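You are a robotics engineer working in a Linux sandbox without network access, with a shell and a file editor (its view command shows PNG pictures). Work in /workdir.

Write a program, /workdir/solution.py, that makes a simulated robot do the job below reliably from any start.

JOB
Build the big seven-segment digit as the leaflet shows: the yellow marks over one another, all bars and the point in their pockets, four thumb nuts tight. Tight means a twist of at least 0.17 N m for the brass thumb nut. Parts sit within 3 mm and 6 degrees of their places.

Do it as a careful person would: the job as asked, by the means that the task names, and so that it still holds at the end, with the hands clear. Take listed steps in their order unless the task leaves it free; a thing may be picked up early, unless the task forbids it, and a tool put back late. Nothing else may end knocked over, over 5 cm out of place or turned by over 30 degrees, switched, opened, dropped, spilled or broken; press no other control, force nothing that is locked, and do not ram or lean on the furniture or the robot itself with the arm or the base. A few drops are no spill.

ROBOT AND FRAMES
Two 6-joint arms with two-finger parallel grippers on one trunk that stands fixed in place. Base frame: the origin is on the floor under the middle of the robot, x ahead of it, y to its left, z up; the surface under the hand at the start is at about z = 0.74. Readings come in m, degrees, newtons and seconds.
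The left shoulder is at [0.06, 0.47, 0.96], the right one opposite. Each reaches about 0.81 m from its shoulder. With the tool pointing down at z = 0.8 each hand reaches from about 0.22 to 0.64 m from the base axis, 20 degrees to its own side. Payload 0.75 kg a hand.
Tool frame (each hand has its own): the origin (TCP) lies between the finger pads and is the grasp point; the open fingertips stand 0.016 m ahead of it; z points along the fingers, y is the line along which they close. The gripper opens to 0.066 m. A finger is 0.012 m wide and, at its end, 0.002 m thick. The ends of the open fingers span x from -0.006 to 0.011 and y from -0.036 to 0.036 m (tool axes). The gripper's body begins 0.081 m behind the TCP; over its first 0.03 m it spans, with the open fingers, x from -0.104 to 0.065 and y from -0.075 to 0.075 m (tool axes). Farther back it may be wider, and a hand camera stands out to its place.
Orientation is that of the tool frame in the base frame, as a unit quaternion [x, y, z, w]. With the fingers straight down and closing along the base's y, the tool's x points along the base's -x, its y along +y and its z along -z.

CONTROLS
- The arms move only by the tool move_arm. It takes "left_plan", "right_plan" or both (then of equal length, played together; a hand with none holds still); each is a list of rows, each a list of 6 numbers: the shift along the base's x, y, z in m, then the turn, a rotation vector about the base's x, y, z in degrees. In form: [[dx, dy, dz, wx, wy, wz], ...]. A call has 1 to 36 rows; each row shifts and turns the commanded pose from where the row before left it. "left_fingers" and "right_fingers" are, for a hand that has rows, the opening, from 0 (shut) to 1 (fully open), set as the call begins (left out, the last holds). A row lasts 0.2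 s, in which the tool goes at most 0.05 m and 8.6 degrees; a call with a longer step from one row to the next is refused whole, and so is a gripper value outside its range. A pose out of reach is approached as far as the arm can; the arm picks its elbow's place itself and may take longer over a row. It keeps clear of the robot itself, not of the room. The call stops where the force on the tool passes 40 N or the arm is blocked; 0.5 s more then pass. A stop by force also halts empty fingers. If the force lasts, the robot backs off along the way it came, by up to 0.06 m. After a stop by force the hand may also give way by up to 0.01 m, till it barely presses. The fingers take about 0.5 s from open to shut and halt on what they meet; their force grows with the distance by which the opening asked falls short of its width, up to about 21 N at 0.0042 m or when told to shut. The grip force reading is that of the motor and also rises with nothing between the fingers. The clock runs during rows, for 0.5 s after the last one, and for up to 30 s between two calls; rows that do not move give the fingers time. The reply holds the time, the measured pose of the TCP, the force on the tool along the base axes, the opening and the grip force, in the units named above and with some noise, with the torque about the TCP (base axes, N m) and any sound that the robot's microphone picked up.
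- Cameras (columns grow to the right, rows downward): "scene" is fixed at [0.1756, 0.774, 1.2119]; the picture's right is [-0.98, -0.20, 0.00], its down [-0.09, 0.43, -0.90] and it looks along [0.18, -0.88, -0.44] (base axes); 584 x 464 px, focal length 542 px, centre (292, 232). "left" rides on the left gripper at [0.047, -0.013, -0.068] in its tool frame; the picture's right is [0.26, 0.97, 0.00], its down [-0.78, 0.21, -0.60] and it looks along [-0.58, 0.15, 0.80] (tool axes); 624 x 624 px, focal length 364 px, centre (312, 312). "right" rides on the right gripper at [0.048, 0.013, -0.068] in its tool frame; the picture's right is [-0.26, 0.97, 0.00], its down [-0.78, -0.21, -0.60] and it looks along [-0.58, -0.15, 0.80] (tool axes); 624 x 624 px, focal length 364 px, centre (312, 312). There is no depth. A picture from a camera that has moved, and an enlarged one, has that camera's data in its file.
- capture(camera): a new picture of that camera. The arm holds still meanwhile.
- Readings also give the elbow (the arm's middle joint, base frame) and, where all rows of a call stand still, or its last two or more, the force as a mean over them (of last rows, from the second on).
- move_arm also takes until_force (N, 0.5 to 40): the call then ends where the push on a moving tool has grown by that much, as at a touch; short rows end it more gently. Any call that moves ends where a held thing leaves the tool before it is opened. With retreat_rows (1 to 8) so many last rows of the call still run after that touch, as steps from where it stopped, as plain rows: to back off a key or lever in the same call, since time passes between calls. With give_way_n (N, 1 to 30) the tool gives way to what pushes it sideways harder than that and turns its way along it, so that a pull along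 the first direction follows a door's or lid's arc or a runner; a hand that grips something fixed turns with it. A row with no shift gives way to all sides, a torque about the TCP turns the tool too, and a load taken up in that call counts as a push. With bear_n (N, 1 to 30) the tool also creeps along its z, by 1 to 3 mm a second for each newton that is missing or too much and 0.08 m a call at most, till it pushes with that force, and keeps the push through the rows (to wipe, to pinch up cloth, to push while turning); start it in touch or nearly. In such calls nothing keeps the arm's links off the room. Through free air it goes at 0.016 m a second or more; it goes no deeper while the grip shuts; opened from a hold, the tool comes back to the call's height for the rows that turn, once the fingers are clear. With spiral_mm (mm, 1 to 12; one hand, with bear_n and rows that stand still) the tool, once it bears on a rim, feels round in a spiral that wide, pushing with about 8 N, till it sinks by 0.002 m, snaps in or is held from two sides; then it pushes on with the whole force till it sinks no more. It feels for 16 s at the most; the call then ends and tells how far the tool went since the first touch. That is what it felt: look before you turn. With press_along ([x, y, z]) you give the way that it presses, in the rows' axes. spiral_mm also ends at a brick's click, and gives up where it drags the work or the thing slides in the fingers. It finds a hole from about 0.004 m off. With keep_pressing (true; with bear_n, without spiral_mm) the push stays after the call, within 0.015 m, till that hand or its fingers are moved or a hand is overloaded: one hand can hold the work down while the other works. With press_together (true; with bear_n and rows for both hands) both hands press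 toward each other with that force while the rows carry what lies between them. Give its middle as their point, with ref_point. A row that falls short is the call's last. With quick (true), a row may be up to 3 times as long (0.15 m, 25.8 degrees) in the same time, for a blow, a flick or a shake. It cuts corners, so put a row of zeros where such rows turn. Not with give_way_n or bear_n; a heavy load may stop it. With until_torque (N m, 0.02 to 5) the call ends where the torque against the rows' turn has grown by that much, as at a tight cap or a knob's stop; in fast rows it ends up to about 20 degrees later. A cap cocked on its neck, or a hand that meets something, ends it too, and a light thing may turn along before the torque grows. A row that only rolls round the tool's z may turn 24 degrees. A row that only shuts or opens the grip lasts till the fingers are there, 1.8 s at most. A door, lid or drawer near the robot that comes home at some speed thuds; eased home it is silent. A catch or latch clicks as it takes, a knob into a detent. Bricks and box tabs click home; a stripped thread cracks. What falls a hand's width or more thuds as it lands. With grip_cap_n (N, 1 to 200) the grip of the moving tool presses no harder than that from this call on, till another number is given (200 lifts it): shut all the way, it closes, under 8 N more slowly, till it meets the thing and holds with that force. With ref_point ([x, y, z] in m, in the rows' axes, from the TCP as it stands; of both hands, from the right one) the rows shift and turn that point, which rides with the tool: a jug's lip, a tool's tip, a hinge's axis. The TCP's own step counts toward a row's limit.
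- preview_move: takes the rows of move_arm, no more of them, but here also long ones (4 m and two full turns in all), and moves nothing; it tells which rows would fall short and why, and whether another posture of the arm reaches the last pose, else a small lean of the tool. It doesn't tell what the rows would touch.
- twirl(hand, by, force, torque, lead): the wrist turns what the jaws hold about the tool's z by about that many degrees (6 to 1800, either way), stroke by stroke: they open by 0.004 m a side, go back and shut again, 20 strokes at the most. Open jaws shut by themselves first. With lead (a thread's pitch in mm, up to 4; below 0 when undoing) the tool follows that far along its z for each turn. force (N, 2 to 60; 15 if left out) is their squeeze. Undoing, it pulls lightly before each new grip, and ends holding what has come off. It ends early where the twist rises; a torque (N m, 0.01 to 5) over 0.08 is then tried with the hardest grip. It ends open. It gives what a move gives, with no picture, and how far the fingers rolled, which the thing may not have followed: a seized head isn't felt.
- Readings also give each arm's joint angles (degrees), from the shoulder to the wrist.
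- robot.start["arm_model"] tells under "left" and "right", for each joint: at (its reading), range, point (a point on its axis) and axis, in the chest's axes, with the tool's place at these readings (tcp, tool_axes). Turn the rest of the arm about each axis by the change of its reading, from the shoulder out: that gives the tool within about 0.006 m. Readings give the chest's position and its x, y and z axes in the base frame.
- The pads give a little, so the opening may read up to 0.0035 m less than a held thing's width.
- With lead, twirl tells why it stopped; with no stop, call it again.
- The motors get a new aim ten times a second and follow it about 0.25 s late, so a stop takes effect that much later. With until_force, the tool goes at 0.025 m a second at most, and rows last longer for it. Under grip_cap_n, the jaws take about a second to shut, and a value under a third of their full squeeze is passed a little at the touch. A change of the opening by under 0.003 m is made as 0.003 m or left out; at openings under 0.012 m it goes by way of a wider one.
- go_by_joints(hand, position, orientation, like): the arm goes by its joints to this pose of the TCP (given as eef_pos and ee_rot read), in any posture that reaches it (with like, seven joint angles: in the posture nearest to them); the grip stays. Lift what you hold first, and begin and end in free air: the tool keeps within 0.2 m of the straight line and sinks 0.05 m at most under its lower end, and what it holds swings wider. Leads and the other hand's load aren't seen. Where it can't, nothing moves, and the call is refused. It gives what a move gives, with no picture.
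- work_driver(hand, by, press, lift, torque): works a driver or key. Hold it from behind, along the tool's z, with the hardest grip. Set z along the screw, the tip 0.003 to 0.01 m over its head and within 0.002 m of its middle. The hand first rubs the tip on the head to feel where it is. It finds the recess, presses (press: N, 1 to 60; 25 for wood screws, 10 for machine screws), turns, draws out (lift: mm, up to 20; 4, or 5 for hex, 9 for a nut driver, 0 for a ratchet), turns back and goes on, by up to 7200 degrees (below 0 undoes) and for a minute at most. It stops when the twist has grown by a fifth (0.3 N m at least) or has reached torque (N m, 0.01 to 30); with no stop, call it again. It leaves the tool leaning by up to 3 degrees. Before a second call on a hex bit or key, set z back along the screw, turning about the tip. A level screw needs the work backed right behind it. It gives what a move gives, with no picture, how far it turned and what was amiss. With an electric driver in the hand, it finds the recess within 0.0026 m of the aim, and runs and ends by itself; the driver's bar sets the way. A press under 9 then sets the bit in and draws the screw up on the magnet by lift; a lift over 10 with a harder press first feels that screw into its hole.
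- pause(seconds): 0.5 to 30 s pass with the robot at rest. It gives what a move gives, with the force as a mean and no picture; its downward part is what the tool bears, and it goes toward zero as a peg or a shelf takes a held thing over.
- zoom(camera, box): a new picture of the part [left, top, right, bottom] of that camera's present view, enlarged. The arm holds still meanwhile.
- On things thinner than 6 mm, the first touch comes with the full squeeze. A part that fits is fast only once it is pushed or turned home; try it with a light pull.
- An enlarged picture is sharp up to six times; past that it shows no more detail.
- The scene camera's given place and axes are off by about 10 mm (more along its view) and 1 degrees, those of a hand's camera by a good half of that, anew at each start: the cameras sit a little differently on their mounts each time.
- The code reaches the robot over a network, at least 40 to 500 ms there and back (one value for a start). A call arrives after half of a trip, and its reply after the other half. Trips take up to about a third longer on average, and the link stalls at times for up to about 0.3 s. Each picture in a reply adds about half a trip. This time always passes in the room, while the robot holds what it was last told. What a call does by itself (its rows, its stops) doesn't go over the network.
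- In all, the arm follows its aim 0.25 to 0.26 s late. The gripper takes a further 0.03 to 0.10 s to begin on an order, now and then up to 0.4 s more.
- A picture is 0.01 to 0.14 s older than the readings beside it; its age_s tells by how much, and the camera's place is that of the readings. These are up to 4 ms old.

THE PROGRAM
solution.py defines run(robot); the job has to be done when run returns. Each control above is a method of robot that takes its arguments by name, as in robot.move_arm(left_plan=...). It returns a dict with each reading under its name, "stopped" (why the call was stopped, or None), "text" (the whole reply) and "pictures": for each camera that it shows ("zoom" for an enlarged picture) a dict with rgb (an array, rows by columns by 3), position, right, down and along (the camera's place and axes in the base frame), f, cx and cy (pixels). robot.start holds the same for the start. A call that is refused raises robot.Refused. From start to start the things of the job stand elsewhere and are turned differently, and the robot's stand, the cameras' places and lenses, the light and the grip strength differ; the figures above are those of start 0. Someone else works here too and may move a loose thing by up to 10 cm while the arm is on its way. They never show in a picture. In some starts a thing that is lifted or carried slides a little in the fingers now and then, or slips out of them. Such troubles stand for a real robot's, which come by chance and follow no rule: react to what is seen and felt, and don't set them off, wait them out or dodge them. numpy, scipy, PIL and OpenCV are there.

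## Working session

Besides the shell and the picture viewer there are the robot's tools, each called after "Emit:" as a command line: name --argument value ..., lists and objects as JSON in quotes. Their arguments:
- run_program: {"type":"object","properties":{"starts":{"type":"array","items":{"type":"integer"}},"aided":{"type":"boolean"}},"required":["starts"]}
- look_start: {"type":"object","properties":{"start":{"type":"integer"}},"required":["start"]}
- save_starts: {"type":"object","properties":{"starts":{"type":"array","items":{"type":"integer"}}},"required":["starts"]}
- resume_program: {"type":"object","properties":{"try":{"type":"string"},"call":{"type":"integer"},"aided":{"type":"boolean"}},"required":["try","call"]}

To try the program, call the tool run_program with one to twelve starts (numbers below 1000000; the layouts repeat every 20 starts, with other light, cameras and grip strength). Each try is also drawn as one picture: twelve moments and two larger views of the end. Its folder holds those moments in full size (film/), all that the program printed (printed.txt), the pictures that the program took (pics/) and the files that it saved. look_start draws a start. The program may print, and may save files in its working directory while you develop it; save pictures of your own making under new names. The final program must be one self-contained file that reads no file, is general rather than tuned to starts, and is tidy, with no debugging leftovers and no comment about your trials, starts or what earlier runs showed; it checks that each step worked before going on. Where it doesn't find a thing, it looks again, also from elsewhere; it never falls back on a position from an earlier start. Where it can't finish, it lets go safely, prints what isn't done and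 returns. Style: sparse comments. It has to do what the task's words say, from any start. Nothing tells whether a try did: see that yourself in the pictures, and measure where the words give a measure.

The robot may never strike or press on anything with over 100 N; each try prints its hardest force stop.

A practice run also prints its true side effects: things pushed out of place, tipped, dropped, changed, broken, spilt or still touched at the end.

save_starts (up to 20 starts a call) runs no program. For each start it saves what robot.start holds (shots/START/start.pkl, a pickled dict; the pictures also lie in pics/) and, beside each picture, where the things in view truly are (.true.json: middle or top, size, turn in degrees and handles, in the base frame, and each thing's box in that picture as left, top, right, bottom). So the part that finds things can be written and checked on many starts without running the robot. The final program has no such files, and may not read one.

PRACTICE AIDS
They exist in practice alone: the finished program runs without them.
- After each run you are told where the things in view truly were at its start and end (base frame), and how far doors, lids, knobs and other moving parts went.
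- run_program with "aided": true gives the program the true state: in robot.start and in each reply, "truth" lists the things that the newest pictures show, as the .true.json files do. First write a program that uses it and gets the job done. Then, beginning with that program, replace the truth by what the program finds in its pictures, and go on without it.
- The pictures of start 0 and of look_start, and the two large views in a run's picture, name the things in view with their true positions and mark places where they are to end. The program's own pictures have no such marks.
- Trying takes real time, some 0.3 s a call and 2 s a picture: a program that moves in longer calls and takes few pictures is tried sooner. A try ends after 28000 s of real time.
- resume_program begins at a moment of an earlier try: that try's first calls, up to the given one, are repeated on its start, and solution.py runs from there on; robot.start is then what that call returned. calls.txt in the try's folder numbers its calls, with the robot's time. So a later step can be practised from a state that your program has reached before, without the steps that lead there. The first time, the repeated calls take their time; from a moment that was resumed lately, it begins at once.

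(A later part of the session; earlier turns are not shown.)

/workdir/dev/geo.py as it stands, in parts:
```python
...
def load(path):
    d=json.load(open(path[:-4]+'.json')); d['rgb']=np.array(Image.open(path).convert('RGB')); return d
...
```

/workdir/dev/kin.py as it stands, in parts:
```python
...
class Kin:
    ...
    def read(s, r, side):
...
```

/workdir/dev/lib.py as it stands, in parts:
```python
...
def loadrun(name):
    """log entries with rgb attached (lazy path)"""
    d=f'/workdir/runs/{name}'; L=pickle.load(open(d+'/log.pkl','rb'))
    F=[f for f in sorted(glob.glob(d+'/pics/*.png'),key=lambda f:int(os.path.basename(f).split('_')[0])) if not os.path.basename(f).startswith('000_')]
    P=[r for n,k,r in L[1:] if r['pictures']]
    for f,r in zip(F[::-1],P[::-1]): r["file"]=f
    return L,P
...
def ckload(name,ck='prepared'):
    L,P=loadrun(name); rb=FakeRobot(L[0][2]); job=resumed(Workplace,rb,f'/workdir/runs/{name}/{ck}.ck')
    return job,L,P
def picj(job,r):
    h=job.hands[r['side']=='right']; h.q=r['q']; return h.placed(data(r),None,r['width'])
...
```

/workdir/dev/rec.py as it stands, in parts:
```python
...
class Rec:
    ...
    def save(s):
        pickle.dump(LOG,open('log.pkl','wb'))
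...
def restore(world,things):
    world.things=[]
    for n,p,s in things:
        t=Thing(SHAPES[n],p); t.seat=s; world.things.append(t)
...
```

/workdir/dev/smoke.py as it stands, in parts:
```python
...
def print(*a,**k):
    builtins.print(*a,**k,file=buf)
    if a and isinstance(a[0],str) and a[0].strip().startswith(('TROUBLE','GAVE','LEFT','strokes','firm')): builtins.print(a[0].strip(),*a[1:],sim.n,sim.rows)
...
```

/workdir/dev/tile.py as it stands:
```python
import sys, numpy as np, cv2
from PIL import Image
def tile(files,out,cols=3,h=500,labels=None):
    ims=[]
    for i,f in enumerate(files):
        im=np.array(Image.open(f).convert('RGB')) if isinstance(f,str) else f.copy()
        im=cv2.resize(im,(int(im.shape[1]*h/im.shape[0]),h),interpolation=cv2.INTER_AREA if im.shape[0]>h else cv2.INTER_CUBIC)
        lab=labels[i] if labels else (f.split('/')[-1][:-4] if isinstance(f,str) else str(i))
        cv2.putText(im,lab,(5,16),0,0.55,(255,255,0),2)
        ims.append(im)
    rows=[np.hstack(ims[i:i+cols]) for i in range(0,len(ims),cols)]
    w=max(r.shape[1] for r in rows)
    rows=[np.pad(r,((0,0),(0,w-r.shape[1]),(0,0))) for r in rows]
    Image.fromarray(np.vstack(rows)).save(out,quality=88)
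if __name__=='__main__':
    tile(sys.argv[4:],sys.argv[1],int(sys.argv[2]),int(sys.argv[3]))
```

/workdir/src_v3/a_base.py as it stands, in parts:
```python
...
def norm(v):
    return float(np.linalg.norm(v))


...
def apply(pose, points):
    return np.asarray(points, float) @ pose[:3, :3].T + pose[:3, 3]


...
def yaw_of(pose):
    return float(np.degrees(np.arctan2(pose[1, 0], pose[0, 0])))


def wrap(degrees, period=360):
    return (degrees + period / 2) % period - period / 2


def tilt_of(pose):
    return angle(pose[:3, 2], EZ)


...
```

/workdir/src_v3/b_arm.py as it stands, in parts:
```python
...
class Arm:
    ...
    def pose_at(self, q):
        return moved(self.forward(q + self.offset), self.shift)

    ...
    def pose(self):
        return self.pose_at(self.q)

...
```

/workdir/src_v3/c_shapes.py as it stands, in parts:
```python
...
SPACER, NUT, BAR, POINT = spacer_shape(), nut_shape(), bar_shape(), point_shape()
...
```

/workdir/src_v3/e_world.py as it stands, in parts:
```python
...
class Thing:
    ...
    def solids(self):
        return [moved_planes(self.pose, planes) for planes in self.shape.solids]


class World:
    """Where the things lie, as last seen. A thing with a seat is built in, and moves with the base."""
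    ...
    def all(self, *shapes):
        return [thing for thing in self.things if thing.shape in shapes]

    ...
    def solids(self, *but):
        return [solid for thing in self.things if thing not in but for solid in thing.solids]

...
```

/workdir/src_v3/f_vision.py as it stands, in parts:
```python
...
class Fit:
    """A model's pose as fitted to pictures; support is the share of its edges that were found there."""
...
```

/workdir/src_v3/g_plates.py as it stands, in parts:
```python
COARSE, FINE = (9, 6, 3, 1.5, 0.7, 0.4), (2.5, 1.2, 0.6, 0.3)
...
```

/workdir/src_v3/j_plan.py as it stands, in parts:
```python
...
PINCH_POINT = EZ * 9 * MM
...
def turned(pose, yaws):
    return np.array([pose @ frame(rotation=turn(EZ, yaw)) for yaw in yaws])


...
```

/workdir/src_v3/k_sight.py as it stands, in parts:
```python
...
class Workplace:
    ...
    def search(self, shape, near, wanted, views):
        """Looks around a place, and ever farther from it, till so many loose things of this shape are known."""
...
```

```bash
cd /workdir/dev; cat > t_tr.py <<'E'
from lib import *
L,P=loadrun(sys.argv[1]); a,b=int(sys.argv[2]),int(sys.argv[3])
for i in range(a,b):
    n,k,r=L[i]
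    if n in('capture','zoom'): print(i,len(r.get('truth',[])),[(x['name'][:9],x['centre'],x['yaw']) for x in r.get('truth',[]) if 'nut' in x['name']], set(x['name'] for x in r.get('truth',[])) if i<a+12 else '')
E
python3 t_tr.py 033_start307 715 830; python3 - <<'E'
import pickle
L=pickle.load(open('/workdir/runs/033_start307/log.pkl','rb'))
print(L[736][1]); print(L[736][2]['text'][:1500])
print([k for k in L[736][2]])
E
```

```text
720 16 [('brass thu', [0.389, 0.216, 0.756], 5.0), ('brass thu', [0.502, 0.359, 0.751], 143.0)] {'white spacer', 'green lamp board', 'red segment bar', 'black reflector', 'red decimal point', 'brass thumb nut'}
730 16 [('brass thu', [0.389, 0.216, 0.756], 5.0), ('brass thu', [0.502, 0.359, 0.75], 143.0)] 
744 16 [('brass thu', [0.39, 0.215, 0.756], 5.0), ('brass thu', [0.502, 0.359, 0.75], 143.0)] 
746 16 [('brass thu', [0.39, 0.215, 0.756], 5.0), ('brass thu', [0.502, 0.359, 0.75], 143.0)] 
752 16 [('brass thu', [0.39, 0.215, 0.756], 5.0), ('brass thu', [0.502, 0.359, 0.75], 143.0)] 
773 16 [('brass thu', [0.39, 0.215, 0.756], 5.0), ('brass thu', [0.502, 0.359, 0.75], 143.0)] 
775 16 [('brass thu', [0.39, 0.215, 0.756], 5.0), ('brass thu', [0.502, 0.359, 0.75], 143.0)] 
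777 16 [('brass thu', [0.39, 0.215, 0.756], 5.0), ('brass thu', [0.502, 0.359, 0.75], 143.0)] 
779 16 [('brass thu', [0.39, 0.215, 0.756], 5.0), ('brass thu', [0.502, 0.359, 0.75], 143.0)] 
782 16 [('brass thu', [0.39, 0.215, 0.756], 5.0), ('brass thu', [0.502, 0.359, 0.75], 143.0)] 
825 16 [('brass thu', [0.39, 0.215, 0.756], 5.0), ('brass thu', [0.502, 0.359, 0.75], 144.0)] 
{'left_plan': [[0.0009, 0.0012, 0.002, 0.26, -0.07, -3.1], [0.0001, 0.0019, 0.002, 0.24, -0.1, -3.05], [-0.0001, 0.0004, -0.0002, 0.26, -0.2, -6.01], [-0.0, 0.0004, -0.0001, 0.26, -0.21, -6.0], [0.0001, 0.0005, -0.0001, 0.26, -0.22, -5.97], [0.0001, 0.0005, -0.0001, 0.27, -0.23, -5.96], [0.0003, 0.0006, -0.0001, 0.29, -0.24, -5.94], [0.0004, 0.0006, -0.0001, 0.29, -0.25, -5.92], [0.0005, 0.0006, -0.0, 0.31, -0.24, -5.91], [0.0003, 0.0008, -0.0017, 0.41, -0.13, -5.9], [0.0015, -0.0002, -0.01, 0.65, 0.17, -5.9], [-0.0, -0.0, 0.0, -0.0, 0.0, -0.0]]}
time: 1538.5
left_eef_pos: [0.5212, 0.0172, 0.8162]
left_ee_rot: [0.425, 0.869, -0.101, 0.234]
left_force: [2.1, -2.2, -0.1]
left_torque: [0.11, 0.03, -0.07]
left_gripper_width: 0.0
left_grasp_force: 25.2
left_joint angles: [43.6, 50.9, 0.0, 61.2, 4.7, 38.6, -11.5]
left_elbow: [0.256, 0.2841, 1.103]
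right_eef_pos: [0.2634, -0.4451, 0.9993]
right_ee_rot: [0.022, 0.999, 0.02, 0.013]
right_force: [0.6, -0.1, 0.9]
right_torque: [-0.02, 0.0, 0.01]
right_gripper_width: 0.0244
right_grasp_force: 0.0
right_joint angles: [4.9, -29.6, 0.0, 129.4, 2.1, 78.6, 7.0]
right_elbow: [-0.0361, -0.478, 1.2499]
left joints allow a turn about the tool's z of: [160.0, -180.0]
chest position: [0.0, 0.0001, 0.9601]
chest axes: [[1.0, 0.0, 0.0], [0.0, 1.0, 0.0], [0.0, 0.0, 1.0]]
stopped in row 12 (left hand): the held thing left the tool; the commanded pose is now the measured one
['stopped', 'text', 'time', 'left_eef_pos', 'left_ee_rot', 'left_force', 'left_torque', 'left_gripper_width', 'left_grasp_force', 'left_joint angles', 'left_elbow', 'right_eef_pos', 'right_ee_rot', 'right_force', 'right_torque', 'right_gripper_width', 'right_grasp_force', 'right_joint angles', 'right_elbow', "left joints allow a turn about the tool's z of", 'chest position', 'chest axes', 'stopped in row 12 (left hand)', 'truth', 'pictures', 'side', 'q', 'c', 'sag']
```

```bash
cd /workdir/dev; grep -l until_torque *.py; cat > t_yaw.py <<'E'
from lib import *
def nutyaw(job,r,pose,world):
    p=picj(job,r); nut=min(world.all(NUT),key=lambda t:norm(t.pose[:3,3]-pose[:3,3])); others=world.solids(nut)
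    F=[Fit(NUT,[p],g,(1,1,1,.3,.3,8),FINE,others) for g in turned(pose,(0,10,20))]
    f=max(F,key=lambda f:f.support)
    return f,F,p
for name in sys.argv[1:]:
    job,L,P=ckload(name,'step5'); print(name)
    c0=pickle.load(open(f'../runs/{name}/step5.ck','rb'))['call']
    last=None; lastend=None; line=''; closed=False
    for i in range(c0,len(L)):
        n,k,r=L[i]
        if n=='move_arm' and 'side' in r:
            sd=r['side']; h=job.hands[sd=='right']; w=r[sd+'_gripper_width']
            if .019<w<.027 and r[sd+'_grasp_force']>12:
                T=h.pose_at(r['q']); lastend=(math.degrees(math.atan2(T[1,1],T[0,1])),apply(T,PINCH_POINT),i,180-tilt_of(T))
        if n=='capture' and lastend and i-lastend[2]<=4 and not r['held']:
            W=World(); restore(W,r['things']); S=[t for t in W.all(NUT) if t.seat is not None and norm(t.middle-lastend[1])<.02]
            if not S: continue
            key=tuple((S[0].seat[:2,3]*1e3).round())
            if key!=last: print(line); line=f'  {int(key[0])},{int(key[1])} t{lastend[3]:.0f}:'; last=key
            f,F,p=nutyaw(job,r,S[0].pose,W)
            line+=f' {wrap(yaw_of(f.pose)-lastend[0],30):.0f}'+('' if f.support>.7 else '?')
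    print(line)
E
(python3 t_yaw.py 033_start301 033_start302 033_start304 033_start305 033_start307 033_start308 > /tmp/y1.txt 2>&1 &  python3 t_yaw.py 033_start310 033_start312 033_start315 033_start317 033_start319 > /tmp/y2.txt 2>&1; wait); cat /tmp/y1.txt /tmp/y2.txt | grep -v '^$'
```

```text
033_start301
  92,48 t7: 1 9 9 -9 11 11 -8 -12 -1 -1 -2
  92,-48 t21: 0 -8 -7 9 10 8 9 12 5 -10 -14 -14
  -92,48 t1: 0 -14 -9 11 11 -10 11 9 5 5 4
  -92,-48 t1: 0 -8 -8 11 11 -8 12 10 7 8 7
033_start302
  92,48 t22: -4 -8 -5 7 -11 -7 -2 4 -9 -5 -11 -13
  92,-48 t1: 8 -7 -8 -6 -6 -6 7 10 -14 -14 4
  -92,48 t1: 9 -7 -6 -6 -6 5 -2 -5 9 9 8
  -92,-48 t29: -9 7 7 -11 11 3 5 4 -4 -8 -2 -10
033_start304
  92,48 t37: 8 7? -7? 4? 5? 8? 6? -7? 7? -12? -9? -6? -12? -11? -12? -13
  92,-48 t22: -9 -9 -7 -8 10 8 -7 -7 10 8 -4 6 8 5 6 6 2 3
  -92,48 t7: -10 -9 -10 6 -5 -15 -14 2 10 9 10
  -92,-48 t24: 8 -8 -12 8 7 -11 11 9 9 -2 -1 -2
033_start305
  92,48 t15: -9 6 7 5 0 6 -8 -7 8 -8 6 -2 -4
  92,-48 t0: -1 7 5 6 7 1 2 -13 -5 -5 -6
  -92,48 t14: 9 10 10 -3 14 13 -8 -11 9 9 9
  -92,-48 t2: 8 -3 -3 7 3 3 7 -4 -4 -4 -5
033_start307
  92,48 t22: 9 -10 -10 8 6 -9 -10 -11 7 6 8 9 -13 -15 -15 15
  92,-48 t8: 8 -7 -7 -8 -10 -8 -10 10 -8 -9 -10 -11 -12
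  -92,48 t2: -7 9 3 -9 -11 -10 -9 -11 -5 -5 -5
  -92,-48 t31: 1 11 -9 11 11 -9 12 8 -3 -3 -4
033_start308
  92,48 t18: 8 10 -9 2 10 1 -5 9 8 10 10 9
  92,-48 t37: 3 -5 -5 6 -0 1 6 5 -2 -3 -2
  -92,48 t0: 13 8 7 -9 -11 -11 -8 -10 -4 -4 -4
  -92,-48 t44: 8 -7 -7 5 -2 -5 6 5 -14 15 15
033_start310
  92,48 t49: -5 2? 7? -7? 7? -14? 6? 12? 14? -12? 15? 4? -6
  92,-48 t30: -5 -9 7 7 5? -11 -15? 9? 4 -5? -5? 1
  -92,48 t24: 0 -7 -8 -7 -7 12 -4 -4 -7 -7 -7
  -92,-48 t45: -5 -13 -8 11 10 -8 11 10 -15 15 -5
033_start312
  92,48 t44: 5 -6? 0? 5? -6? -7? -8? -11? -5? 10? -5? -10? 14? -7? -8? 11? 12
  92,-48 t22: -6 -6 -12 9 -9 -5 -8 -10 -2 14 14 -13
  -92,48 t14: 0 6 8 9 3 -14 12 10 -8 -8 -9
  -92,-48 t39: -6 8 9 10 3 9 8 -4 -11 -12 -6
033_start315
  92,48 t31: -14 4? -3? -11? 8? 7? 7? 4? 5? -5? 4? -6
  92,-48 t24: 8 12 -5 8 1 -6 7 3 -6 -4 -11 -13 14
  -92,48 t14: -0 -10 13 13 -8 11 10 -6 12 11 10
  -92,-48 t36: -2 -8 -13 -8 -7 -8 -5 -4 9 8 3 -1 -2 1
033_start317
  92,48 t38: -1 -2? -6? -10? -7? -6? 13? -7? -6? 7? 14? -12? -7? -1? -12? 6?
  92,-48 t29: -4 -6 -8 -7 -7 -8 -7 -7 -7 11 10 10
  -92,48 t0: -7 -11 -10 -8 -10 -10 -13 -13 5 5 5
  -92,-48 t22: -4 10 10 10 11 -11 -15 10 -1 -1 2
033_start319
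  92,48 t40: -7 -6 4 8 -5 0 5 11 -5 -5 14? 9 5 11? 0 2? 1
  92,-48 t15: -7 8 -4 -6 5 -5 -5 6 -8 -15 -2 -8 -8
  -92,48 t14: -8 -13 -9 10 7 -9 11 8 -5 -4 10
  -92,-48 t36: -6 -5 -6 7 -3 -3 7 -6 -6 -6 -7
```

```bash
cd /workdir; python3 - <<'E'
import re,glob
for r in sorted(glob.glob('runs/033_*')):
    t=open(r+'/out.txt').read()
    for blk in t.split('\nstrokes ')[1:]:
        head=blk.split('\n')[0].split()
        rows=re.findall(r'\n   (\d+) (?:nut s\S+ \[[^\]]*\] z(\S+) \[\])?[^\n]*?tw (\S+) as (\S+) w(\S+)',blk)
        end=re.search(r'z(\S+) firm (\d)',blk)
        fr=[float(x[2]) for x in rows if int(x[0])<1800]; fa=[float(x[3]) for x in rows if int(x[0])<1800]
        print(r[-3:],head[0][0],head[1],f'free tw<{max(fr,default=0):.2f} as<{max(fa,default=0):.1f} |',' '.join(f"{x[0]}:{x[2][1:] if x[2][0]=='0' else x[2]}/{x[3]}" for x in rows[-6:]),end.groups() if end else 'TROUBLE')
E
```

```text
301 l 0.0 free tw<0.11 as<2.2 | 1965:.06/2.2 2025:.06/0.0 2085:.12/1.1 2145:.48/0.6 2205:.41/2.4 2235:.47/0.2 ('55.2', '3')
301 r -15.0 free tw<0.15 as<5.0 | 1905:.06/0.5 1965:.04/0.4 2025:.07/1.1 2085:.44/1.0 2145:.46/2.0 2175:.46/0.5 ('55.6', '3')
301 l 0.0 free tw<0.12 as<1.7 | 1965:.09/0.3 2025:.09/1.5 2085:.05/0.3 2145:.16/5.3 2205:.07/3.7 2235:.10/5.1 ('55.5', '3')
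301 l 0.0 free tw<0.10 as<2.1 | 1965:.11/0.2 2025:.08/0.3 2085:.09/0.3 2145:.11/4.9 2205:.07/4.7 2235:.03/4.3 ('54.8', '3')
302 r -15.0 free tw<0.19 as<6.2 | 1905:.07/1.1 1965:.06/1.3 2025:.05/0.2 2085:.26/0.2 2145:.46/0.2 2175:.41/1.8 ('55.3', '3')
302 r 0.0 free tw<0.08 as<2.0 | 1965:.09/1.0 2025:.11/0.2 2085:.12/0.5 2145:.40/0.9 2205:.47/1.1 2235:.37/2.0 ('54.8', '3')
302 r 0.0 free tw<0.08 as<2.1 | 1965:.11/0.2 2025:.05/0.3 2085:.13/0.5 2145:.40/2.0 2205:.42/3.2 2235:.40/1.3 ('55.4', '3')
302 r 0.0 free tw<0.09 as<2.6 | 2085:.12/0.5 2145:.10/0.6 2205:.13/0.6 2265:.00/4.7 2325:.18/4.3 2355:.14/4.0 ('55.9', '3')
304 l -37.5 free tw<0.15 as<2.4 | 3060:.09/0.5 3090:.17/0.4 3120:.15/0.5 3150:.12/0.7 3180:.15/0.9 3210:.08/0.8 ('54.3', '0')
304 r -30.0 free tw<0.19 as<2.7 | 1950:.09/1.0 2010:.07/0.8 2070:.03/1.2 2130:.06/1.0 2190:.16/1.4 2250:.05/2.6 TROUBLE
304 r -30.0 free tw<0.00 as<0.0 | 3015:.10/1.0 3045:.13/0.5 3075:.08/1.1 3120:-0.02/1.2 3165:.03/2.9 3210:.11/0.7 ('54.4', '0')
304 l 0.0 free tw<0.09 as<3.6 | 1965:.09/0.1 2025:.08/0.2 2085:.14/1.1 2145:.40/1.0 2205:.38/0.7 2235:.34/0.6 ('55.5', '3')
304 r 0.0 free tw<0.10 as<2.3 | 2085:.10/1.0 2145:.24/0.1 2205:.11/0.4 2235:.20/5.8 2295:.21/5.4 2325:.21/5.0 ('55.4', '3')
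305 r -22.5 free tw<0.15 as<2.8 | 1965:.05/1.0 2025:.01/1.1 2085:.05/1.5 2145:.22/1.1 2205:.29/0.4 2235:.23/2.3 ('54.7', '3')
305 r 0.0 free tw<0.10 as<1.3 | 1965:.01/1.2 2025:.09/0.3 2085:.09/0.2 2145:.28/0.2 2205:.26/0.6 2235:.27/0.4 ('55.3', '3')
305 r 0.0 free tw<0.09 as<1.4 | 1965:.07/0.9 2025:.04/0.6 2085:.04/1.4 2145:.28/1.3 2205:.28/2.5 2235:.29/1.6 ('54.6', '3')
305 r 0.0 free tw<0.16 as<1.4 | 1965:.06/0.9 2025:.08/1.4 2085:.06/0.2 2145:.33/2.0 2205:.31/2.4 2235:.30/1.5 ('56.0', '3')
307 l -30.0 free tw<0.18 as<3.1 | 2010:.03/1.4 2070:.02/0.3 2130:.06/0.6 2190:.02/0.6 2250:.26/2.9 2310:.05/0.3 TROUBLE
307 l -37.5 free tw<0.00 as<0.0 | 2400:.05/1.2 2445:.11/0.4 TROUBLE
307 r -30.0 free tw<0.00 as<0.0 | 2535:.12/1.9 2580:.10/7.1 2625:.15/2.2 2655:.25/4.3 2700:.23/1.6 2730:.21/1.1 ('54.8', '3')
307 r -7.5 free tw<0.09 as<2.7 | 1965:.03/0.3 2025:.06/2.1 2085:.10/0.8 2145:.37/0.6 2205:.40/1.0 2235:.45/1.4 ('54.8', '3')
307 l 0.0 free tw<0.11 as<2.4 | 1965:.09/2.7 2025:.06/0.0 2085:.05/0.5 2145:.32/0.6 2205:.35/0.1 2235:.30/1.5 ('56.1', '3')
307 r 0.0 free tw<0.12 as<2.4 | 1965:.06/0.1 2025:.10/0.3 2085:.11/0.6 2145:.35/2.4 2205:.38/2.4 2235:.34/2.8 ('55.7', '3')
308 l -22.5 free tw<0.16 as<2.3 | 1905:.05/0.1 1965:.03/1.6 2025:.05/0.4 2085:.26/1.4 2145:.28/1.0 2175:.26/1.5 ('54.5', '3')
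308 r 0.0 free tw<0.10 as<1.7 | 1965:.06/1.2 2025:-0.04/0.5 2085:.07/1.3 2145:.30/2.2 2205:.32/1.3 2235:.35/2.8 ('54.5', '3')
308 r 0.0 free tw<0.10 as<2.1 | 1965:.12/1.5 2025:.03/0.1 2085:.07/0.8 2145:.41/0.8 2205:.42/0.5 2235:.36/1.2 ('56.0', '3')
308 r 0.0 free tw<0.11 as<2.6 | 1965:.08/0.8 2025:.03/0.1 2085:.09/1.2 2145:.39/0.8 2205:.38/1.4 2235:.33/0.6 ('55.5', '3')
310 r -45.0 free tw<0.18 as<1.7 | 2040:-0.02/0.8 2070:.04/0.8 2100:.09/0.4 2130:.21/0.2 2160:.27/0.2 2190:.24/0.3 ('54.2', '3')
310 r -37.5 free tw<0.17 as<2.7 | 1980:.05/2.1 2025:.09/0.6 2070:.04/0.3 2115:.21/1.1 2160:.24/0.9 2190:.27/0.3 ('54.6', '3')
310 r 0.0 free tw<0.12 as<2.2 | 1965:.10/1.6 2025:.08/1.6 2085:.08/1.9 2145:.29/1.9 2205:.27/2.0 2235:.28/1.3 ('54.9', '3')
310 r 0.0 free tw<0.10 as<1.8 | 1965:.11/0.4 2025:.08/1.3 2085:.07/0.1 2145:.25/5.5 2205:.27/6.2 2235:.26/5.5 ('54.8', '3')
312 r -37.5 free tw<0.17 as<2.8 | 2340:.14/1.2 2385:.12/1.8 2430:.07/1.0 2475:.18/0.8 2520:.19/0.3 2565:.14/2.2 TROUBLE
312 r -45.0 free tw<0.00 as<0.0 | 2910:.12/0.9 2955:.26/1.1 3000:.18/0.3 3030:.24/0.6 3075:.32/4.7 3105:.33/3.1 ('54.2', '3')
312 r -30.0 free tw<0.19 as<4.3 | 1905:.12/1.5 1965:.03/1.1 2025:.05/1.2 2085:.25/1.7 2145:.43/0.6 2175:.45/0.9 ('54.8', '3')
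312 r 0.0 free tw<0.10 as<3.2 | 1965:.08/0.2 2025:.09/1.0 2085:.06/1.6 2145:.47/2.4 2205:.48/2.6 2235:.49/0.6 ('55.1', '3')
312 r 0.0 free tw<0.10 as<1.9 | 1965:.09/0.6 2025:.03/1.0 2085:.10/0.5 2145:.49/1.2 2205:.49/0.5 2235:.50/1.3 ('55.3', '3')
315 r -45.0 free tw<0.18 as<3.2 | 1650:.10/2.0 1725:.15/1.4 1800:.21/2.3 1875:.29/1.7 1920:.21/1.3 1950:.21/1.7 ('55.6', '3')
315 r -30.0 free tw<0.16 as<3.6 | 1965:.04/0.7 2025:.00/0.9 2085:.07/0.2 2145:.33/1.7 2205:.43/0.5 2235:.42/2.3 ('55.3', '3')
315 r 0.0 free tw<0.14 as<1.8 | 1965:.11/0.1 2025:.10/0.3 2085:.06/0.2 2145:.32/2.1 2205:.39/2.3 2235:.35/1.8 ('55.7', '3')
315 r 0.0 free tw<0.15 as<0.7 | 2205:.22/1.2 2235:.18/0.2 2265:.15/0.3 2295:.23/5.6 2355:.22/5.5 2385:.25/5.5 ('56.2', '3')
317 l -45.0 free tw<0.14 as<2.2 | 2205:.10/1.2 2235:-0.03/0.8 2280:.03/0.5 2325:.18/4.2 2370:.09/5.0 2400:.08/5.1 ('54.3', '3')
317 r -30.0 free tw<0.16 as<3.0 | 1980:.09/2.1 2025:.03/0.2 2070:.08/0.6 2115:.41/0.5 2160:.39/0.5 2190:.28/0.9 ('54.7', '3')
317 l 0.0 free tw<0.11 as<1.5 | 1965:.06/1.1 2025:.08/0.5 2085:.12/0.3 2145:.45/0.7 2205:.35/1.7 2235:.47/1.9 ('56.3', '3')
317 r 0.0 free tw<0.09 as<1.9 | 1965:.08/0.4 2025:.09/1.5 2085:.09/0.1 2145:.26/2.9 2205:.26/3.0 2235:.40/1.9 ('55.4', '3')
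319 r -37.5 free tw<0.15 as<1.9 | 2265:-0.07/0.6 2310:-0.04/0.1 2355:.18/4.6 2400:-0.02/1.0 2430:-0.03/0.3 2475:.27/6.8 TROUBLE
319 r -37.5 free tw<0.00 as<0.0 | 2985:.13/0.5 3030:.01/3.3 3075:.12/0.3 3120:.17/0.7 3165:.03/4.0 3210:.15/0.4 ('55.2', '0')
319 r -22.5 free tw<0.18 as<4.1 | 1965:.08/0.3 2025:-0.00/0.5 2085:.00/0.5 2145:.34/1.7 2205:.30/2.9 2235:.31/1.2 ('55.5', '3')
319 r 0.0 free tw<0.10 as<2.6 | 1965:.12/0.8 2025:.08/0.1 2085:.13/0.2 2145:.33/0.4 2205:.33/1.6 2235:.34/0.6 ('55.5', '3')
319 r 0.0 free tw<0.12 as<2.4 | 1965:.07/0.6 2025:.06/1.1 2085:.10/1.0 2145:.39/2.1 2205:.35/1.8 2235:.38/3.3 ('56.1', '3')
```

```bash
cd /workdir/dev; cat > t_tr2.py <<'E'
import pickle,glob,re,sys,numpy as np
for d in sorted(glob.glob('../runs/'+sys.argv[1]+'_*')):
    L=pickle.load(open(d+'/log.pkl','rb')); t=open(d+'/out.txt').read()
    starts=[(int(re.search(r'c(\d+)',b).group(1)),b) for b in t.split('\nstrokes ')[1:]]
    seq={}
    for i,(n,k,r) in enumerate(L):
        if n not in('capture','zoom'): continue
        T=r.get('truth',[]); ref=[x['yaw'] for x in T if 'board' in x['name']]
        for x in T:
            if 'nut' in x['name'] and .805<x['centre'][2]<.821 and ref:
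                key=(x['centre'][0]>[y for y in T if 'board' in y['name']][0]['centre'][0], x['centre'][1]>[y for y in T if 'board' in y['name']][0]['centre'][1])
                seq.setdefault(key,[]).append((i,x['yaw']-ref[0],x['centre'][2]))
    for key,s in seq.items():
        y0=s[0][1]; out=[]; 
        for i,y,z in s:
            v=round((y0-y+180)%360-180)
            if not out or abs(out[-1][1]-v)>0: out.append((i,v))
        blk=[b for c,b in starts if s[0][0]-6<=c<=s[0][0]+12]
        tw=re.findall(r'tw (\S+) as (\S+)',blk[0])[-3:] if blk else ''
        print(d[-3:],key,blk and blk[0].split()[1],'z0',s[0][2],[v for i,v in out[-7:]],' '.join('/'.join(x) for x in tw))
E
python3 t_tr2.py 033
```

```text
301 (True, False) -15.0 z0 0.817 [22, -99, 143, 37, -72, 145, 22] 0.44/1.0 0.46/2.0 0.46/0.5
301 (False, False) 0.0 z0 0.817 [-170, 129, 59, 9, -132, 20, 21] 0.11/4.9 0.07/4.7 0.03/4.3
302 (False, True) 0.0 z0 0.817 [120, 47, -4, -144, 21, 22, 21] 0.40/2.0 0.42/3.2 0.40/1.3
302 (False, False) 0.0 z0 0.817 [106, 54, -7, -151, 69, 73, 74] 0.00/4.7 0.18/4.3 0.14/4.0
304 (False, True) 0.0 z0 0.817 [112, 62, 2, -128, 15, 16, 15] 0.40/1.0 0.38/0.7 0.34/0.6
304 (False, False) 0.0 z0 0.817 [149, 89, 14, -35, -176, 4, 15] 0.20/5.8 0.21/5.4 0.21/5.0
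305 (True, True) -22.5 z0 0.817 [110, 5, -117, 110, -18, 7, 8] 0.22/1.1 0.29/0.4 0.23/2.3
305 (True, False) 0.0 z0 0.817 [-130, 169, 108, 54, -7, -135, 8] 0.28/0.2 0.26/0.6 0.27/0.4
307 (True, False) -7.5 z0 0.818 [132, -8, 23, 24, 23, 24, 23] 0.37/0.6 0.40/1.0 0.45/1.4
307 (False, False) 0.0 z0 0.818 [-180, 120, 49, -1, -141, 21, 23] 0.35/2.4 0.38/2.4 0.34/2.8
307 (False, True) [] z0 0.811 [0] 
308 (True, False) 0.0 z0 0.818 [-2, -144, 13, 14, 13, 14, 13] 0.30/2.2 0.32/1.3 0.35/2.8
308 (False, True) 0.0 z0 0.817 [105, 44, -18, -158, 14, 15, 14] 0.41/0.8 0.42/0.5 0.36/1.2
310 (True, False) -37.5 z0 0.817 [-178, 93, -34, 7, 8, 9, 8] 0.21/1.1 0.24/0.9 0.27/0.3
310 (False, False) 0.0 z0 0.817 [-174, 126, 54, 6, -136, 8, 9] 0.25/5.5 0.27/6.2 0.26/5.5
312 (True, False) -30.0 z0 0.817 [27, 28, 27, 26, 27, 26, 27] 0.25/1.7 0.43/0.6 0.45/0.9
312 (False, True) 0.0 z0 0.817 [124, 53, -5, -143, 23, 24, 23] 0.47/2.4 0.48/2.6 0.49/0.6
315 (False, True) 0.0 z0 0.817 [175, 105, 56, -3, -130, 32, 33] 0.32/2.1 0.39/2.3 0.35/1.8
315 (False, False) 0.0 z0 0.817 [50, -13, -151, 10, 11, 12, 20] 0.23/5.6 0.22/5.5 0.25/5.5
317 (True, True) [] z0 0.811 [0, -1, 0, -1, 0, -1, 0] 
317 (True, False) -30.0 z0 0.817 [15, -75, -166, 105, -23, 18, 19] 0.41/0.5 0.39/0.5 0.28/0.9
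317 (False, True) 0.0 z0 0.818 [178, 120, 60, -1, -140, 21, 22] 0.45/0.7 0.35/1.7 0.47/1.9
319 (True, True) -37.5 z0 0.817 [19, 20, 28, 29, 30, 31, 30] -0.02/1.0 -0.03/0.3 0.27/6.8
319 (True, False) -22.5 z0 0.817 [157, 36, -95, 129, -5, 15, 17] 0.34/1.7 0.30/2.9 0.31/1.2
```

```bash
cd /workdir/dev; cat > t_tr3.py <<'E'
import pickle,glob,re,sys,numpy as np
for d in sorted(glob.glob('../runs/'+sys.argv[1]+'_*')):
    L=pickle.load(open(d+'/log.pkl','rb'))
    seq={}
    for i,(n,k,r) in enumerate(L):
        if n not in('capture','zoom'): continue
        T=r.get('truth',[]); B=[x for x in T if 'board' in x['name']]
        for x in T:
            if 'nut' in x['name'] and .805<x['centre'][2]<.821 and B:
                seq.setdefault((x['centre'][0]>B[0]['centre'][0], x['centre'][1]>B[0]['centre'][1]),[]).append((i,x['yaw']-B[0]['yaw'],x['centre'][2]))
    for key,s in seq.items():
        y0=s[0][1]; out=[]
        for i,y,z in s:
            v=(round((y0-y+180)%360-180),round(z*1e3)%10)
            if z<.8125 and v not in out: out.append(v)
        print(d[-3:],key,out[:7])
E
python3 t_tr3.py 033;  awk '/^strokes/{n++} n==1' ../runs/033_start315/out.txt | grep -o "^   [0-9]*\|z[0-9.]*\|tw [-0-9.]* as [0-9.]* w[0-9.]*" | tr '\n' ' ' | fold -w 220
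```

```text
301 (True, False) [(-72, 2), (145, 1), (22, 1)]
301 (False, False) [(9, 2), (-132, 1), (20, 1), (21, 1)]
302 (False, True) [(-4, 2), (-144, 1), (21, 1), (22, 1)]
302 (False, False) [(-7, 2), (-151, 1), (69, 1), (73, 1), (74, 1)]
304 (False, True) [(2, 2), (-128, 1), (15, 1), (16, 1)]
304 (False, False) [(-35, 2), (-176, 1), (4, 1), (15, 1)]
305 (True, True) [(-117, 2), (110, 1), (-18, 1), (7, 1), (8, 1)]
305 (True, False) [(-7, 2), (-135, 1), (8, 1)]
307 (True, False) [(-95, 2), (132, 1), (-8, 1), (23, 1), (24, 1)]
307 (False, False) [(-1, 2), (-141, 1), (21, 1), (23, 1)]
307 (False, True) [(0, 1)]
308 (True, False) [(-2, 2), (-144, 1), (13, 1), (14, 1)]
308 (False, True) [(-18, 2), (-158, 1), (14, 1), (15, 1)]
310 (True, False) [(-178, 2), (93, 2), (-34, 1), (7, 1), (8, 1), (9, 1)]
310 (False, False) [(6, 2), (-136, 1), (8, 1), (9, 1)]
312 (True, False) [(-106, 2), (128, 1), (12, 1), (26, 1), (27, 1), (28, 1)]
312 (False, True) [(-5, 2), (-143, 1), (23, 1), (24, 1)]
315 (False, True) [(-3, 2), (-130, 1), (32, 1), (33, 1)]
315 (False, False) [(-13, 2), (-151, 1), (10, 1), (11, 1), (12, 1), (20, 1)]
317 (True, True) [(0, 1), (-1, 1)]
317 (True, False) [(-166, 2), (105, 1), (-23, 1), (18, 1), (19, 1)]
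317 (False, True) [(-1, 2), (-140, 1), (21, 1), (22, 1)]
319 (True, True) [(-141, 2), (129, 1), (-20, 1), (19, 1), (20, 1), (28, 1), (29, 1)]
319 (True, False) [(-95, 2), (129, 1), (-5, 1), (15, 1), (17, 1)]
z61.1    0 tw 0.13 as 1.8 w22.1    75 tw 0.13 as 1.6 w22.1    150 tw 0.11 as 1.5 w22.3    225 z60.7 tw 0.14 as 1.7 w22.3    300 tw 0.16 as 1.1 w22.3    375 tw 0.14 as 1.4 w22.1    450 z59.8 tw 0.08 as 1.7 w22.3    525 tw
 0.13 as 2.2 w22.3    600 tw 0.12 as 0.5 w23.5    675 z59.3 tw 0.11 as 1.3 w22.1    750 tw 0.12 as 1.6 w22.3    825 tw 0.12 as 2.4 w22.3    900 z58.3 tw 0.05 as 3.2 w22.3    975 tw 0.13 as 1.8 w23.6    1050 tw 0.11 as 2.
8 w22.3    1125 z57.8 tw 0.08 as 1.6 w22.1    1200 tw 0.08 as 0.8 w21.9    1275 tw 0.18 as 0.8 w22.1    1350 z57.2 tw 0.12 as 1.9 w22.1    1425 tw 0.17 as 1.2 w22.3    1500 tw 0.09 as 0.9 w21.9    1575 z56.2 tw 0.10 as 1
.9 w22.1    1650 tw 0.10 as 2.0 w22.1    1725 tw 0.15 as 1.4 w22.1    1800 z55.5 tw 0.21 as 2.3 w22.3    1875 tw 0.29 as 1.7 w22.1    1920 z55.4 tw 0.21 as 1.3 w22.3    1950 z55.4 tw 0.21 as 1.7 w22.3 z55.6 
```

```bash
cd /workdir; ls runs/033_start307/film; python3 -c "
from PIL import Image
a=Image.open('runs/033_start307/film.png').crop((200,720,420,880)).resize((880,640),Image.LANCZOS)
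b=Image.open('start0/pics/000_scene.png').crop((170,110,470,330)).resize((872,640),Image.LANCZOS)
im=Image.new('RGB',(1752,640)); im.paste(a,(0,0)); im.paste(b,(880,0)); im.save('view/a.jpg',quality=88)"; for s in 304 312 319 317; do echo; echo == $s; awk '/^strokes/{n++} n>=1&&n<=2' runs/033_start$s/out.txt | grep -o "^strokes.*\|^   [0-9]* nut s[0-9.]*\|z[0-9][0-9.]*\|TROUBLE" | tr '\n' ' ' | sed 's/ nut s0//g; s/   / /g' | fold -w 220; done
```

```text
00_0s.png
01_71s.png
02_152s.png
03_258s.png
04_401s.png
05_625s.png
06_956s.png
07_1184s.png
08_1465s.png
09_1805s.png
10_2342s.png
11_2814s.png

== 304
strokes left -37.5 60 22 c745 [483.8 -38.7] -1.0 z60.2  240.69 z59.7  480.61 z58.9  720.68 z58.5  960.63 z57.9  1200.65 z57.2  1440.67 z56.7  1680.59 z56.0  1890.70 z55.5  2100.63 z54.9  2310.61 z54.3  2520.66 z54.3  273
0.62 z54.2  2940.62 z54.1  3150.65 z54.1 z54.3 strokes right -30.0 105 45 c1068 [485.  -41.7] -3.0 z60.3  210.89 z59.6  420.90 z59.1  630.87 z58.4  840.88 z58.3  1050.90 z57.3  1260.90 z56.9  1470.91 z56.5  1680.91 z55.7
  1890.88 z54.9  2130.88 z54.5 TROUBLE 
== 312
strokes right -37.5 68 22 c719 [495.2 -79.5] 0.0 z60.9  240.65 z60.1  480.60 z59.4  720.61 z58.7  960.66 z58.1  1200.66 z57.4  1440.64 z56.7  1680.65 z56.1  1905.60 z55.2  2130.57 z54.5  2340.60 z54.4  2565.61 z54.5 TROU
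BLE strokes right -45.0 75 30 c891 [501.7 -77.2] -1.1 z54.9  2835.60 z54.8  3000.58 z54.8  3075.59 z54.6  3105.60 z54.6 z54.2 
== 319
strokes right -37.5 75 30 c799 [472.9 -96.4] -1.9 z61.0  225.73 z60.4  450.78 z59.8  675.79 z59.0  900.71 z58.2  1125.79 z57.8  1350.79 z57.2  1575.72 z56.7  1800.71 z55.7  2010.72 z55.1  2190.66 z55.1  2400.70 z55.0 TRO
UBLE strokes right -37.5 75 30 c950 [473.9 -95.2] -2.1 z55.2  2700.73 z54.8  2820.70 z55.0  3030.76 z55.2  3210.67 z55.1 z55.2 
== 317
strokes left -45.0 75 30 c714 [483.8 -33. ] -0.1 z60.9  225.57 z60.5  450.56 z59.8  675.60 z59.1  900.56 z58.9  1125.57 z57.8  1350.55 z57.2  1575.60 z57.0  1800.52 z56.7  2010.58 z55.8  2145.58 z55.0  2175.57 z54.8  220
5.54 z54.8  2370.32 z54.4  2400.26 z55.1 z54.3 TROUBLE TROUBLE TROUBLE strokes right -30.0 90 38 c1002 [482.5 -28.5] 3.8 z60.8  270.88 z59.6  540.90 z58.9  810.87 z58.5  1080.88 z57.6  1350.90 z56.7  1620.93 z56.2  1890.
88 z54.9  2115.91 z54.6  2160.91 z54.5  2190.85 z54.2 z54.7 
```

View /workdir/view/a.jpg

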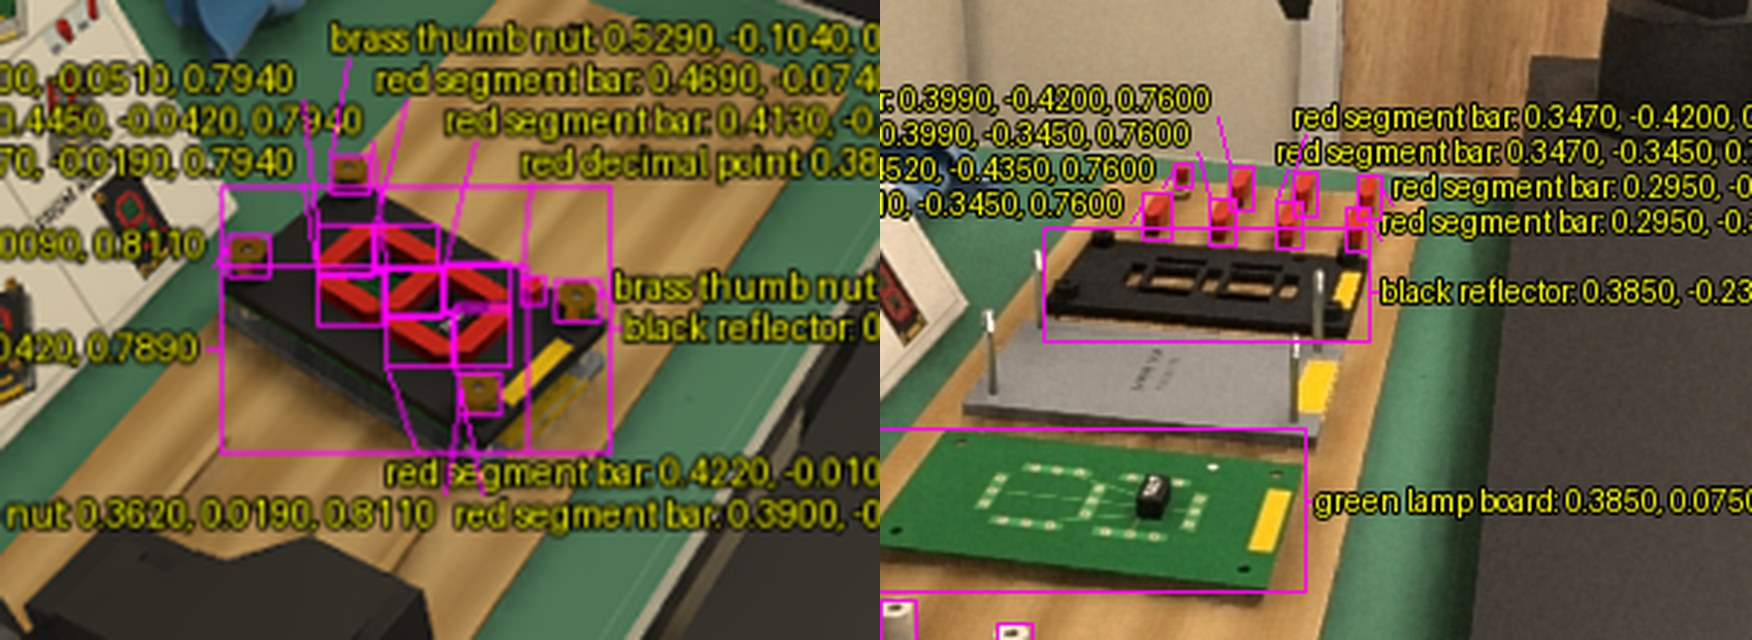

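```bash
cd /workdir/dev; head -c 600 ../runs/033_start303/out.txt; echo; python3 - <<'E'
from lib import *
L,P=loadrun('033_start303')
print([(i,r['side'][0]) for i,(n,k,r) in enumerate(L[:70]) if n=='capture'])
R=[r for r in P if r['side']=='right'][:16]
ims=[Image.open(r['file']).convert('RGB').resize((312,312)) for r in R]
im=Image.new('RGB',(312*4,312*4))
for k,x in enumerate(ims): im.paste(x,(312*(k%4),312*(k//4)))
im.save('../view/a.jpg',quality=85)
E
```

```text
calibration left 19 1.1 2.4

TROUBLE the right camera could not be calibrated c67 

TROUBLE the right camera could not be calibrated c117 

TROUBLE the right camera could not be calibrated c167 

TROUBLE the right camera could not be calibrated c217 

TROUBLE the right camera could not be calibrated c267 

TROUBLE the right camera could not be calibrated c317 

TROUBLE the right camera could not be calibrated c367 

TROUBLE the right camera could not be calibrated c417 

TROUBLE the right camera could not be calibrated c467 

TROUBLE the right camera could not be calibrated c517 

TROUBLE the 
[(6, 'l'), (8, 'l'), (10, 'l'), (12, 'l'), (14, 'l'), (16, 'l'), (18, 'l'), (20, 'l'), (22, 'l'), (24, 'l'), (26, 'l'), (30, 'r'), (32, 'r'), (34, 'r'), (36, 'r'), (38, 'r'), (41, 'r'), (43, 'r'), (45, 'r'), (48, 'r'), (51, 'r'), (53, 'r'), (55, 'r'), (58, 'r'), (61, 'r'), (63, 'r'), (66, 'r')]
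```

View /workdir/view/a.jpg

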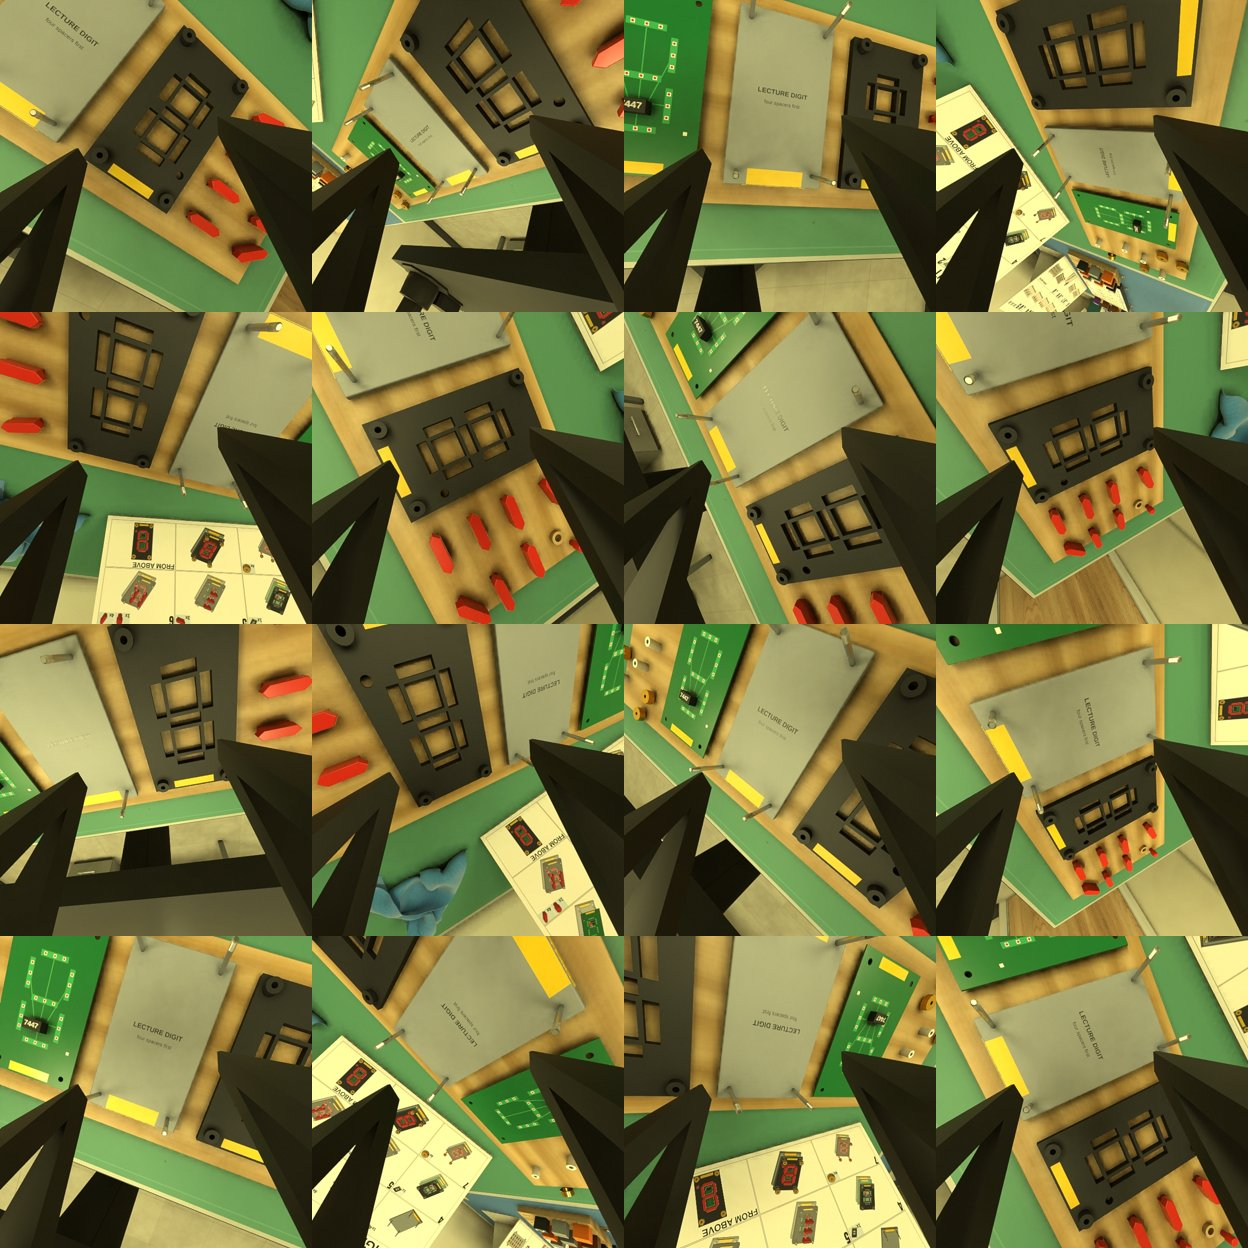

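Emit:
save_starts --starts '[303,401,402,403,404,405,406,407,408,409,410,411,412,413,414,415,416,417,418,419]'

```text
shots/303: start.pkl, pics/000_scene.true.json, pics/000_right.true.json, pics/000_left.true.json
shots/401: start.pkl, pics/000_scene.true.json, pics/000_right.true.json, pics/000_left.true.json
shots/402: start.pkl, pics/000_scene.true.json, pics/000_right.true.json, pics/000_left.true.json
shots/403: start.pkl, pics/000_scene.true.json, pics/000_right.true.json, pics/000_left.true.json
shots/404: start.pkl, pics/000_scene.true.json, pics/000_right.true.json, pics/000_left.true.json
shots/405: start.pkl, pics/000_scene.true.json, pics/000_right.true.json, pics/000_left.true.json
shots/406: start.pkl, pics/000_scene.true.json, pics/000_right.true.json, pics/000_left.true.json
shots/407: start.pkl, pics/000_scene.true.json, pics/000_right.true.json, pics/000_left.true.json
shots/408: start.pkl, pics/000_scene.true.json, pics/000_right.true.json, pics/000_left.true.json
shots/409: start.pkl, pics/000_scene.true.json, pics/000_right.true.json, pics/000_left.true.json
shots/410: start.pkl, pics/000_scene.true.json, pics/000_right.true.json, pics/000_left.true.json
shots/411: start.pkl, pics/000_scene.true.json, pics/000_right.true.json, pics/000_left.true.json
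shots/412: start.pkl, pics/000_scene.true.json, pics/000_right.true.json, pics/000_left.true.json
shots/413: start.pkl, pics/000_scene.true.json, pics/000_right.true.json, pics/000_left.true.json
shots/414: start.pkl, pics/000_scene.true.json, pics/000_right.true.json, pics/000_left.true.json
shots/415: start.pkl, pics/000_scene.true.json, pics/000_right.true.json, pics/000_left.true.json
shots/416: start.pkl, pics/000_scene.true.json, pics/000_right.true.json, pics/000_left.true.json
shots/417: start.pkl, pics/000_scene.true.json, pics/000_right.true.json, pics/000_left.true.json
shots/418: start.pkl, pics/000_scene.true.json, pics/000_right.true.json, pics/000_left.true.json
shots/419: start.pkl, pics/000_scene.true.json, pics/000_right.true.json, pics/000_left.true.json
```

Emit:
save_starts --starts '[420,421,422,423,424,425,426,427,428,429,430,431,432,433,434,435,436,437,438,439]'

```text
shots/420: start.pkl, pics/000_scene.true.json, pics/000_right.true.json, pics/000_left.true.json
shots/421: start.pkl, pics/000_scene.true.json, pics/000_right.true.json, pics/000_left.true.json
shots/422: start.pkl, pics/000_scene.true.json, pics/000_right.true.json, pics/000_left.true.json
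shots/423: start.pkl, pics/000_scene.true.json, pics/000_right.true.json, pics/000_left.true.json
shots/424: start.pkl, pics/000_scene.true.json, pics/000_right.true.json, pics/000_left.true.json
shots/425: start.pkl, pics/000_scene.true.json, pics/000_right.true.json, pics/000_left.true.json
shots/426: start.pkl, pics/000_scene.true.json, pics/000_right.true.json, pics/000_left.true.json
shots/427: start.pkl, pics/000_scene.true.json, pics/000_right.true.json, pics/000_left.true.json
shots/428: start.pkl, pics/000_scene.true.json, pics/000_right.true.json, pics/000_left.true.json
shots/429: start.pkl, pics/000_scene.true.json, pics/000_right.true.json, pics/000_left.true.json
shots/430: start.pkl, pics/000_scene.true.json, pics/000_right.true.json, pics/000_left.true.json
shots/431: start.pkl, pics/000_scene.true.json, pics/000_right.true.json, pics/000_left.true.json
shots/432: start.pkl, pics/000_scene.true.json, pics/000_right.true.json, pics/000_left.true.json
shots/433: start.pkl, pics/000_scene.true.json, pics/000_right.true.json, pics/000_left.true.json
shots/434: start.pkl, pics/000_scene.true.json, pics/000_right.true.json, pics/000_left.true.json
shots/435: start.pkl, pics/000_scene.true.json, pics/000_right.true.json, pics/000_left.true.json
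shots/436: start.pkl, pics/000_scene.true.json, pics/000_right.true.json, pics/000_left.true.json
shots/437: start.pkl, pics/000_scene.true.json, pics/000_right.true.json, pics/000_left.true.json
shots/438: start.pkl, pics/000_scene.true.json, pics/000_right.true.json, pics/000_left.true.json
shots/439: start.pkl, pics/000_scene.true.json, pics/000_right.true.json, pics/000_left.true.json
```

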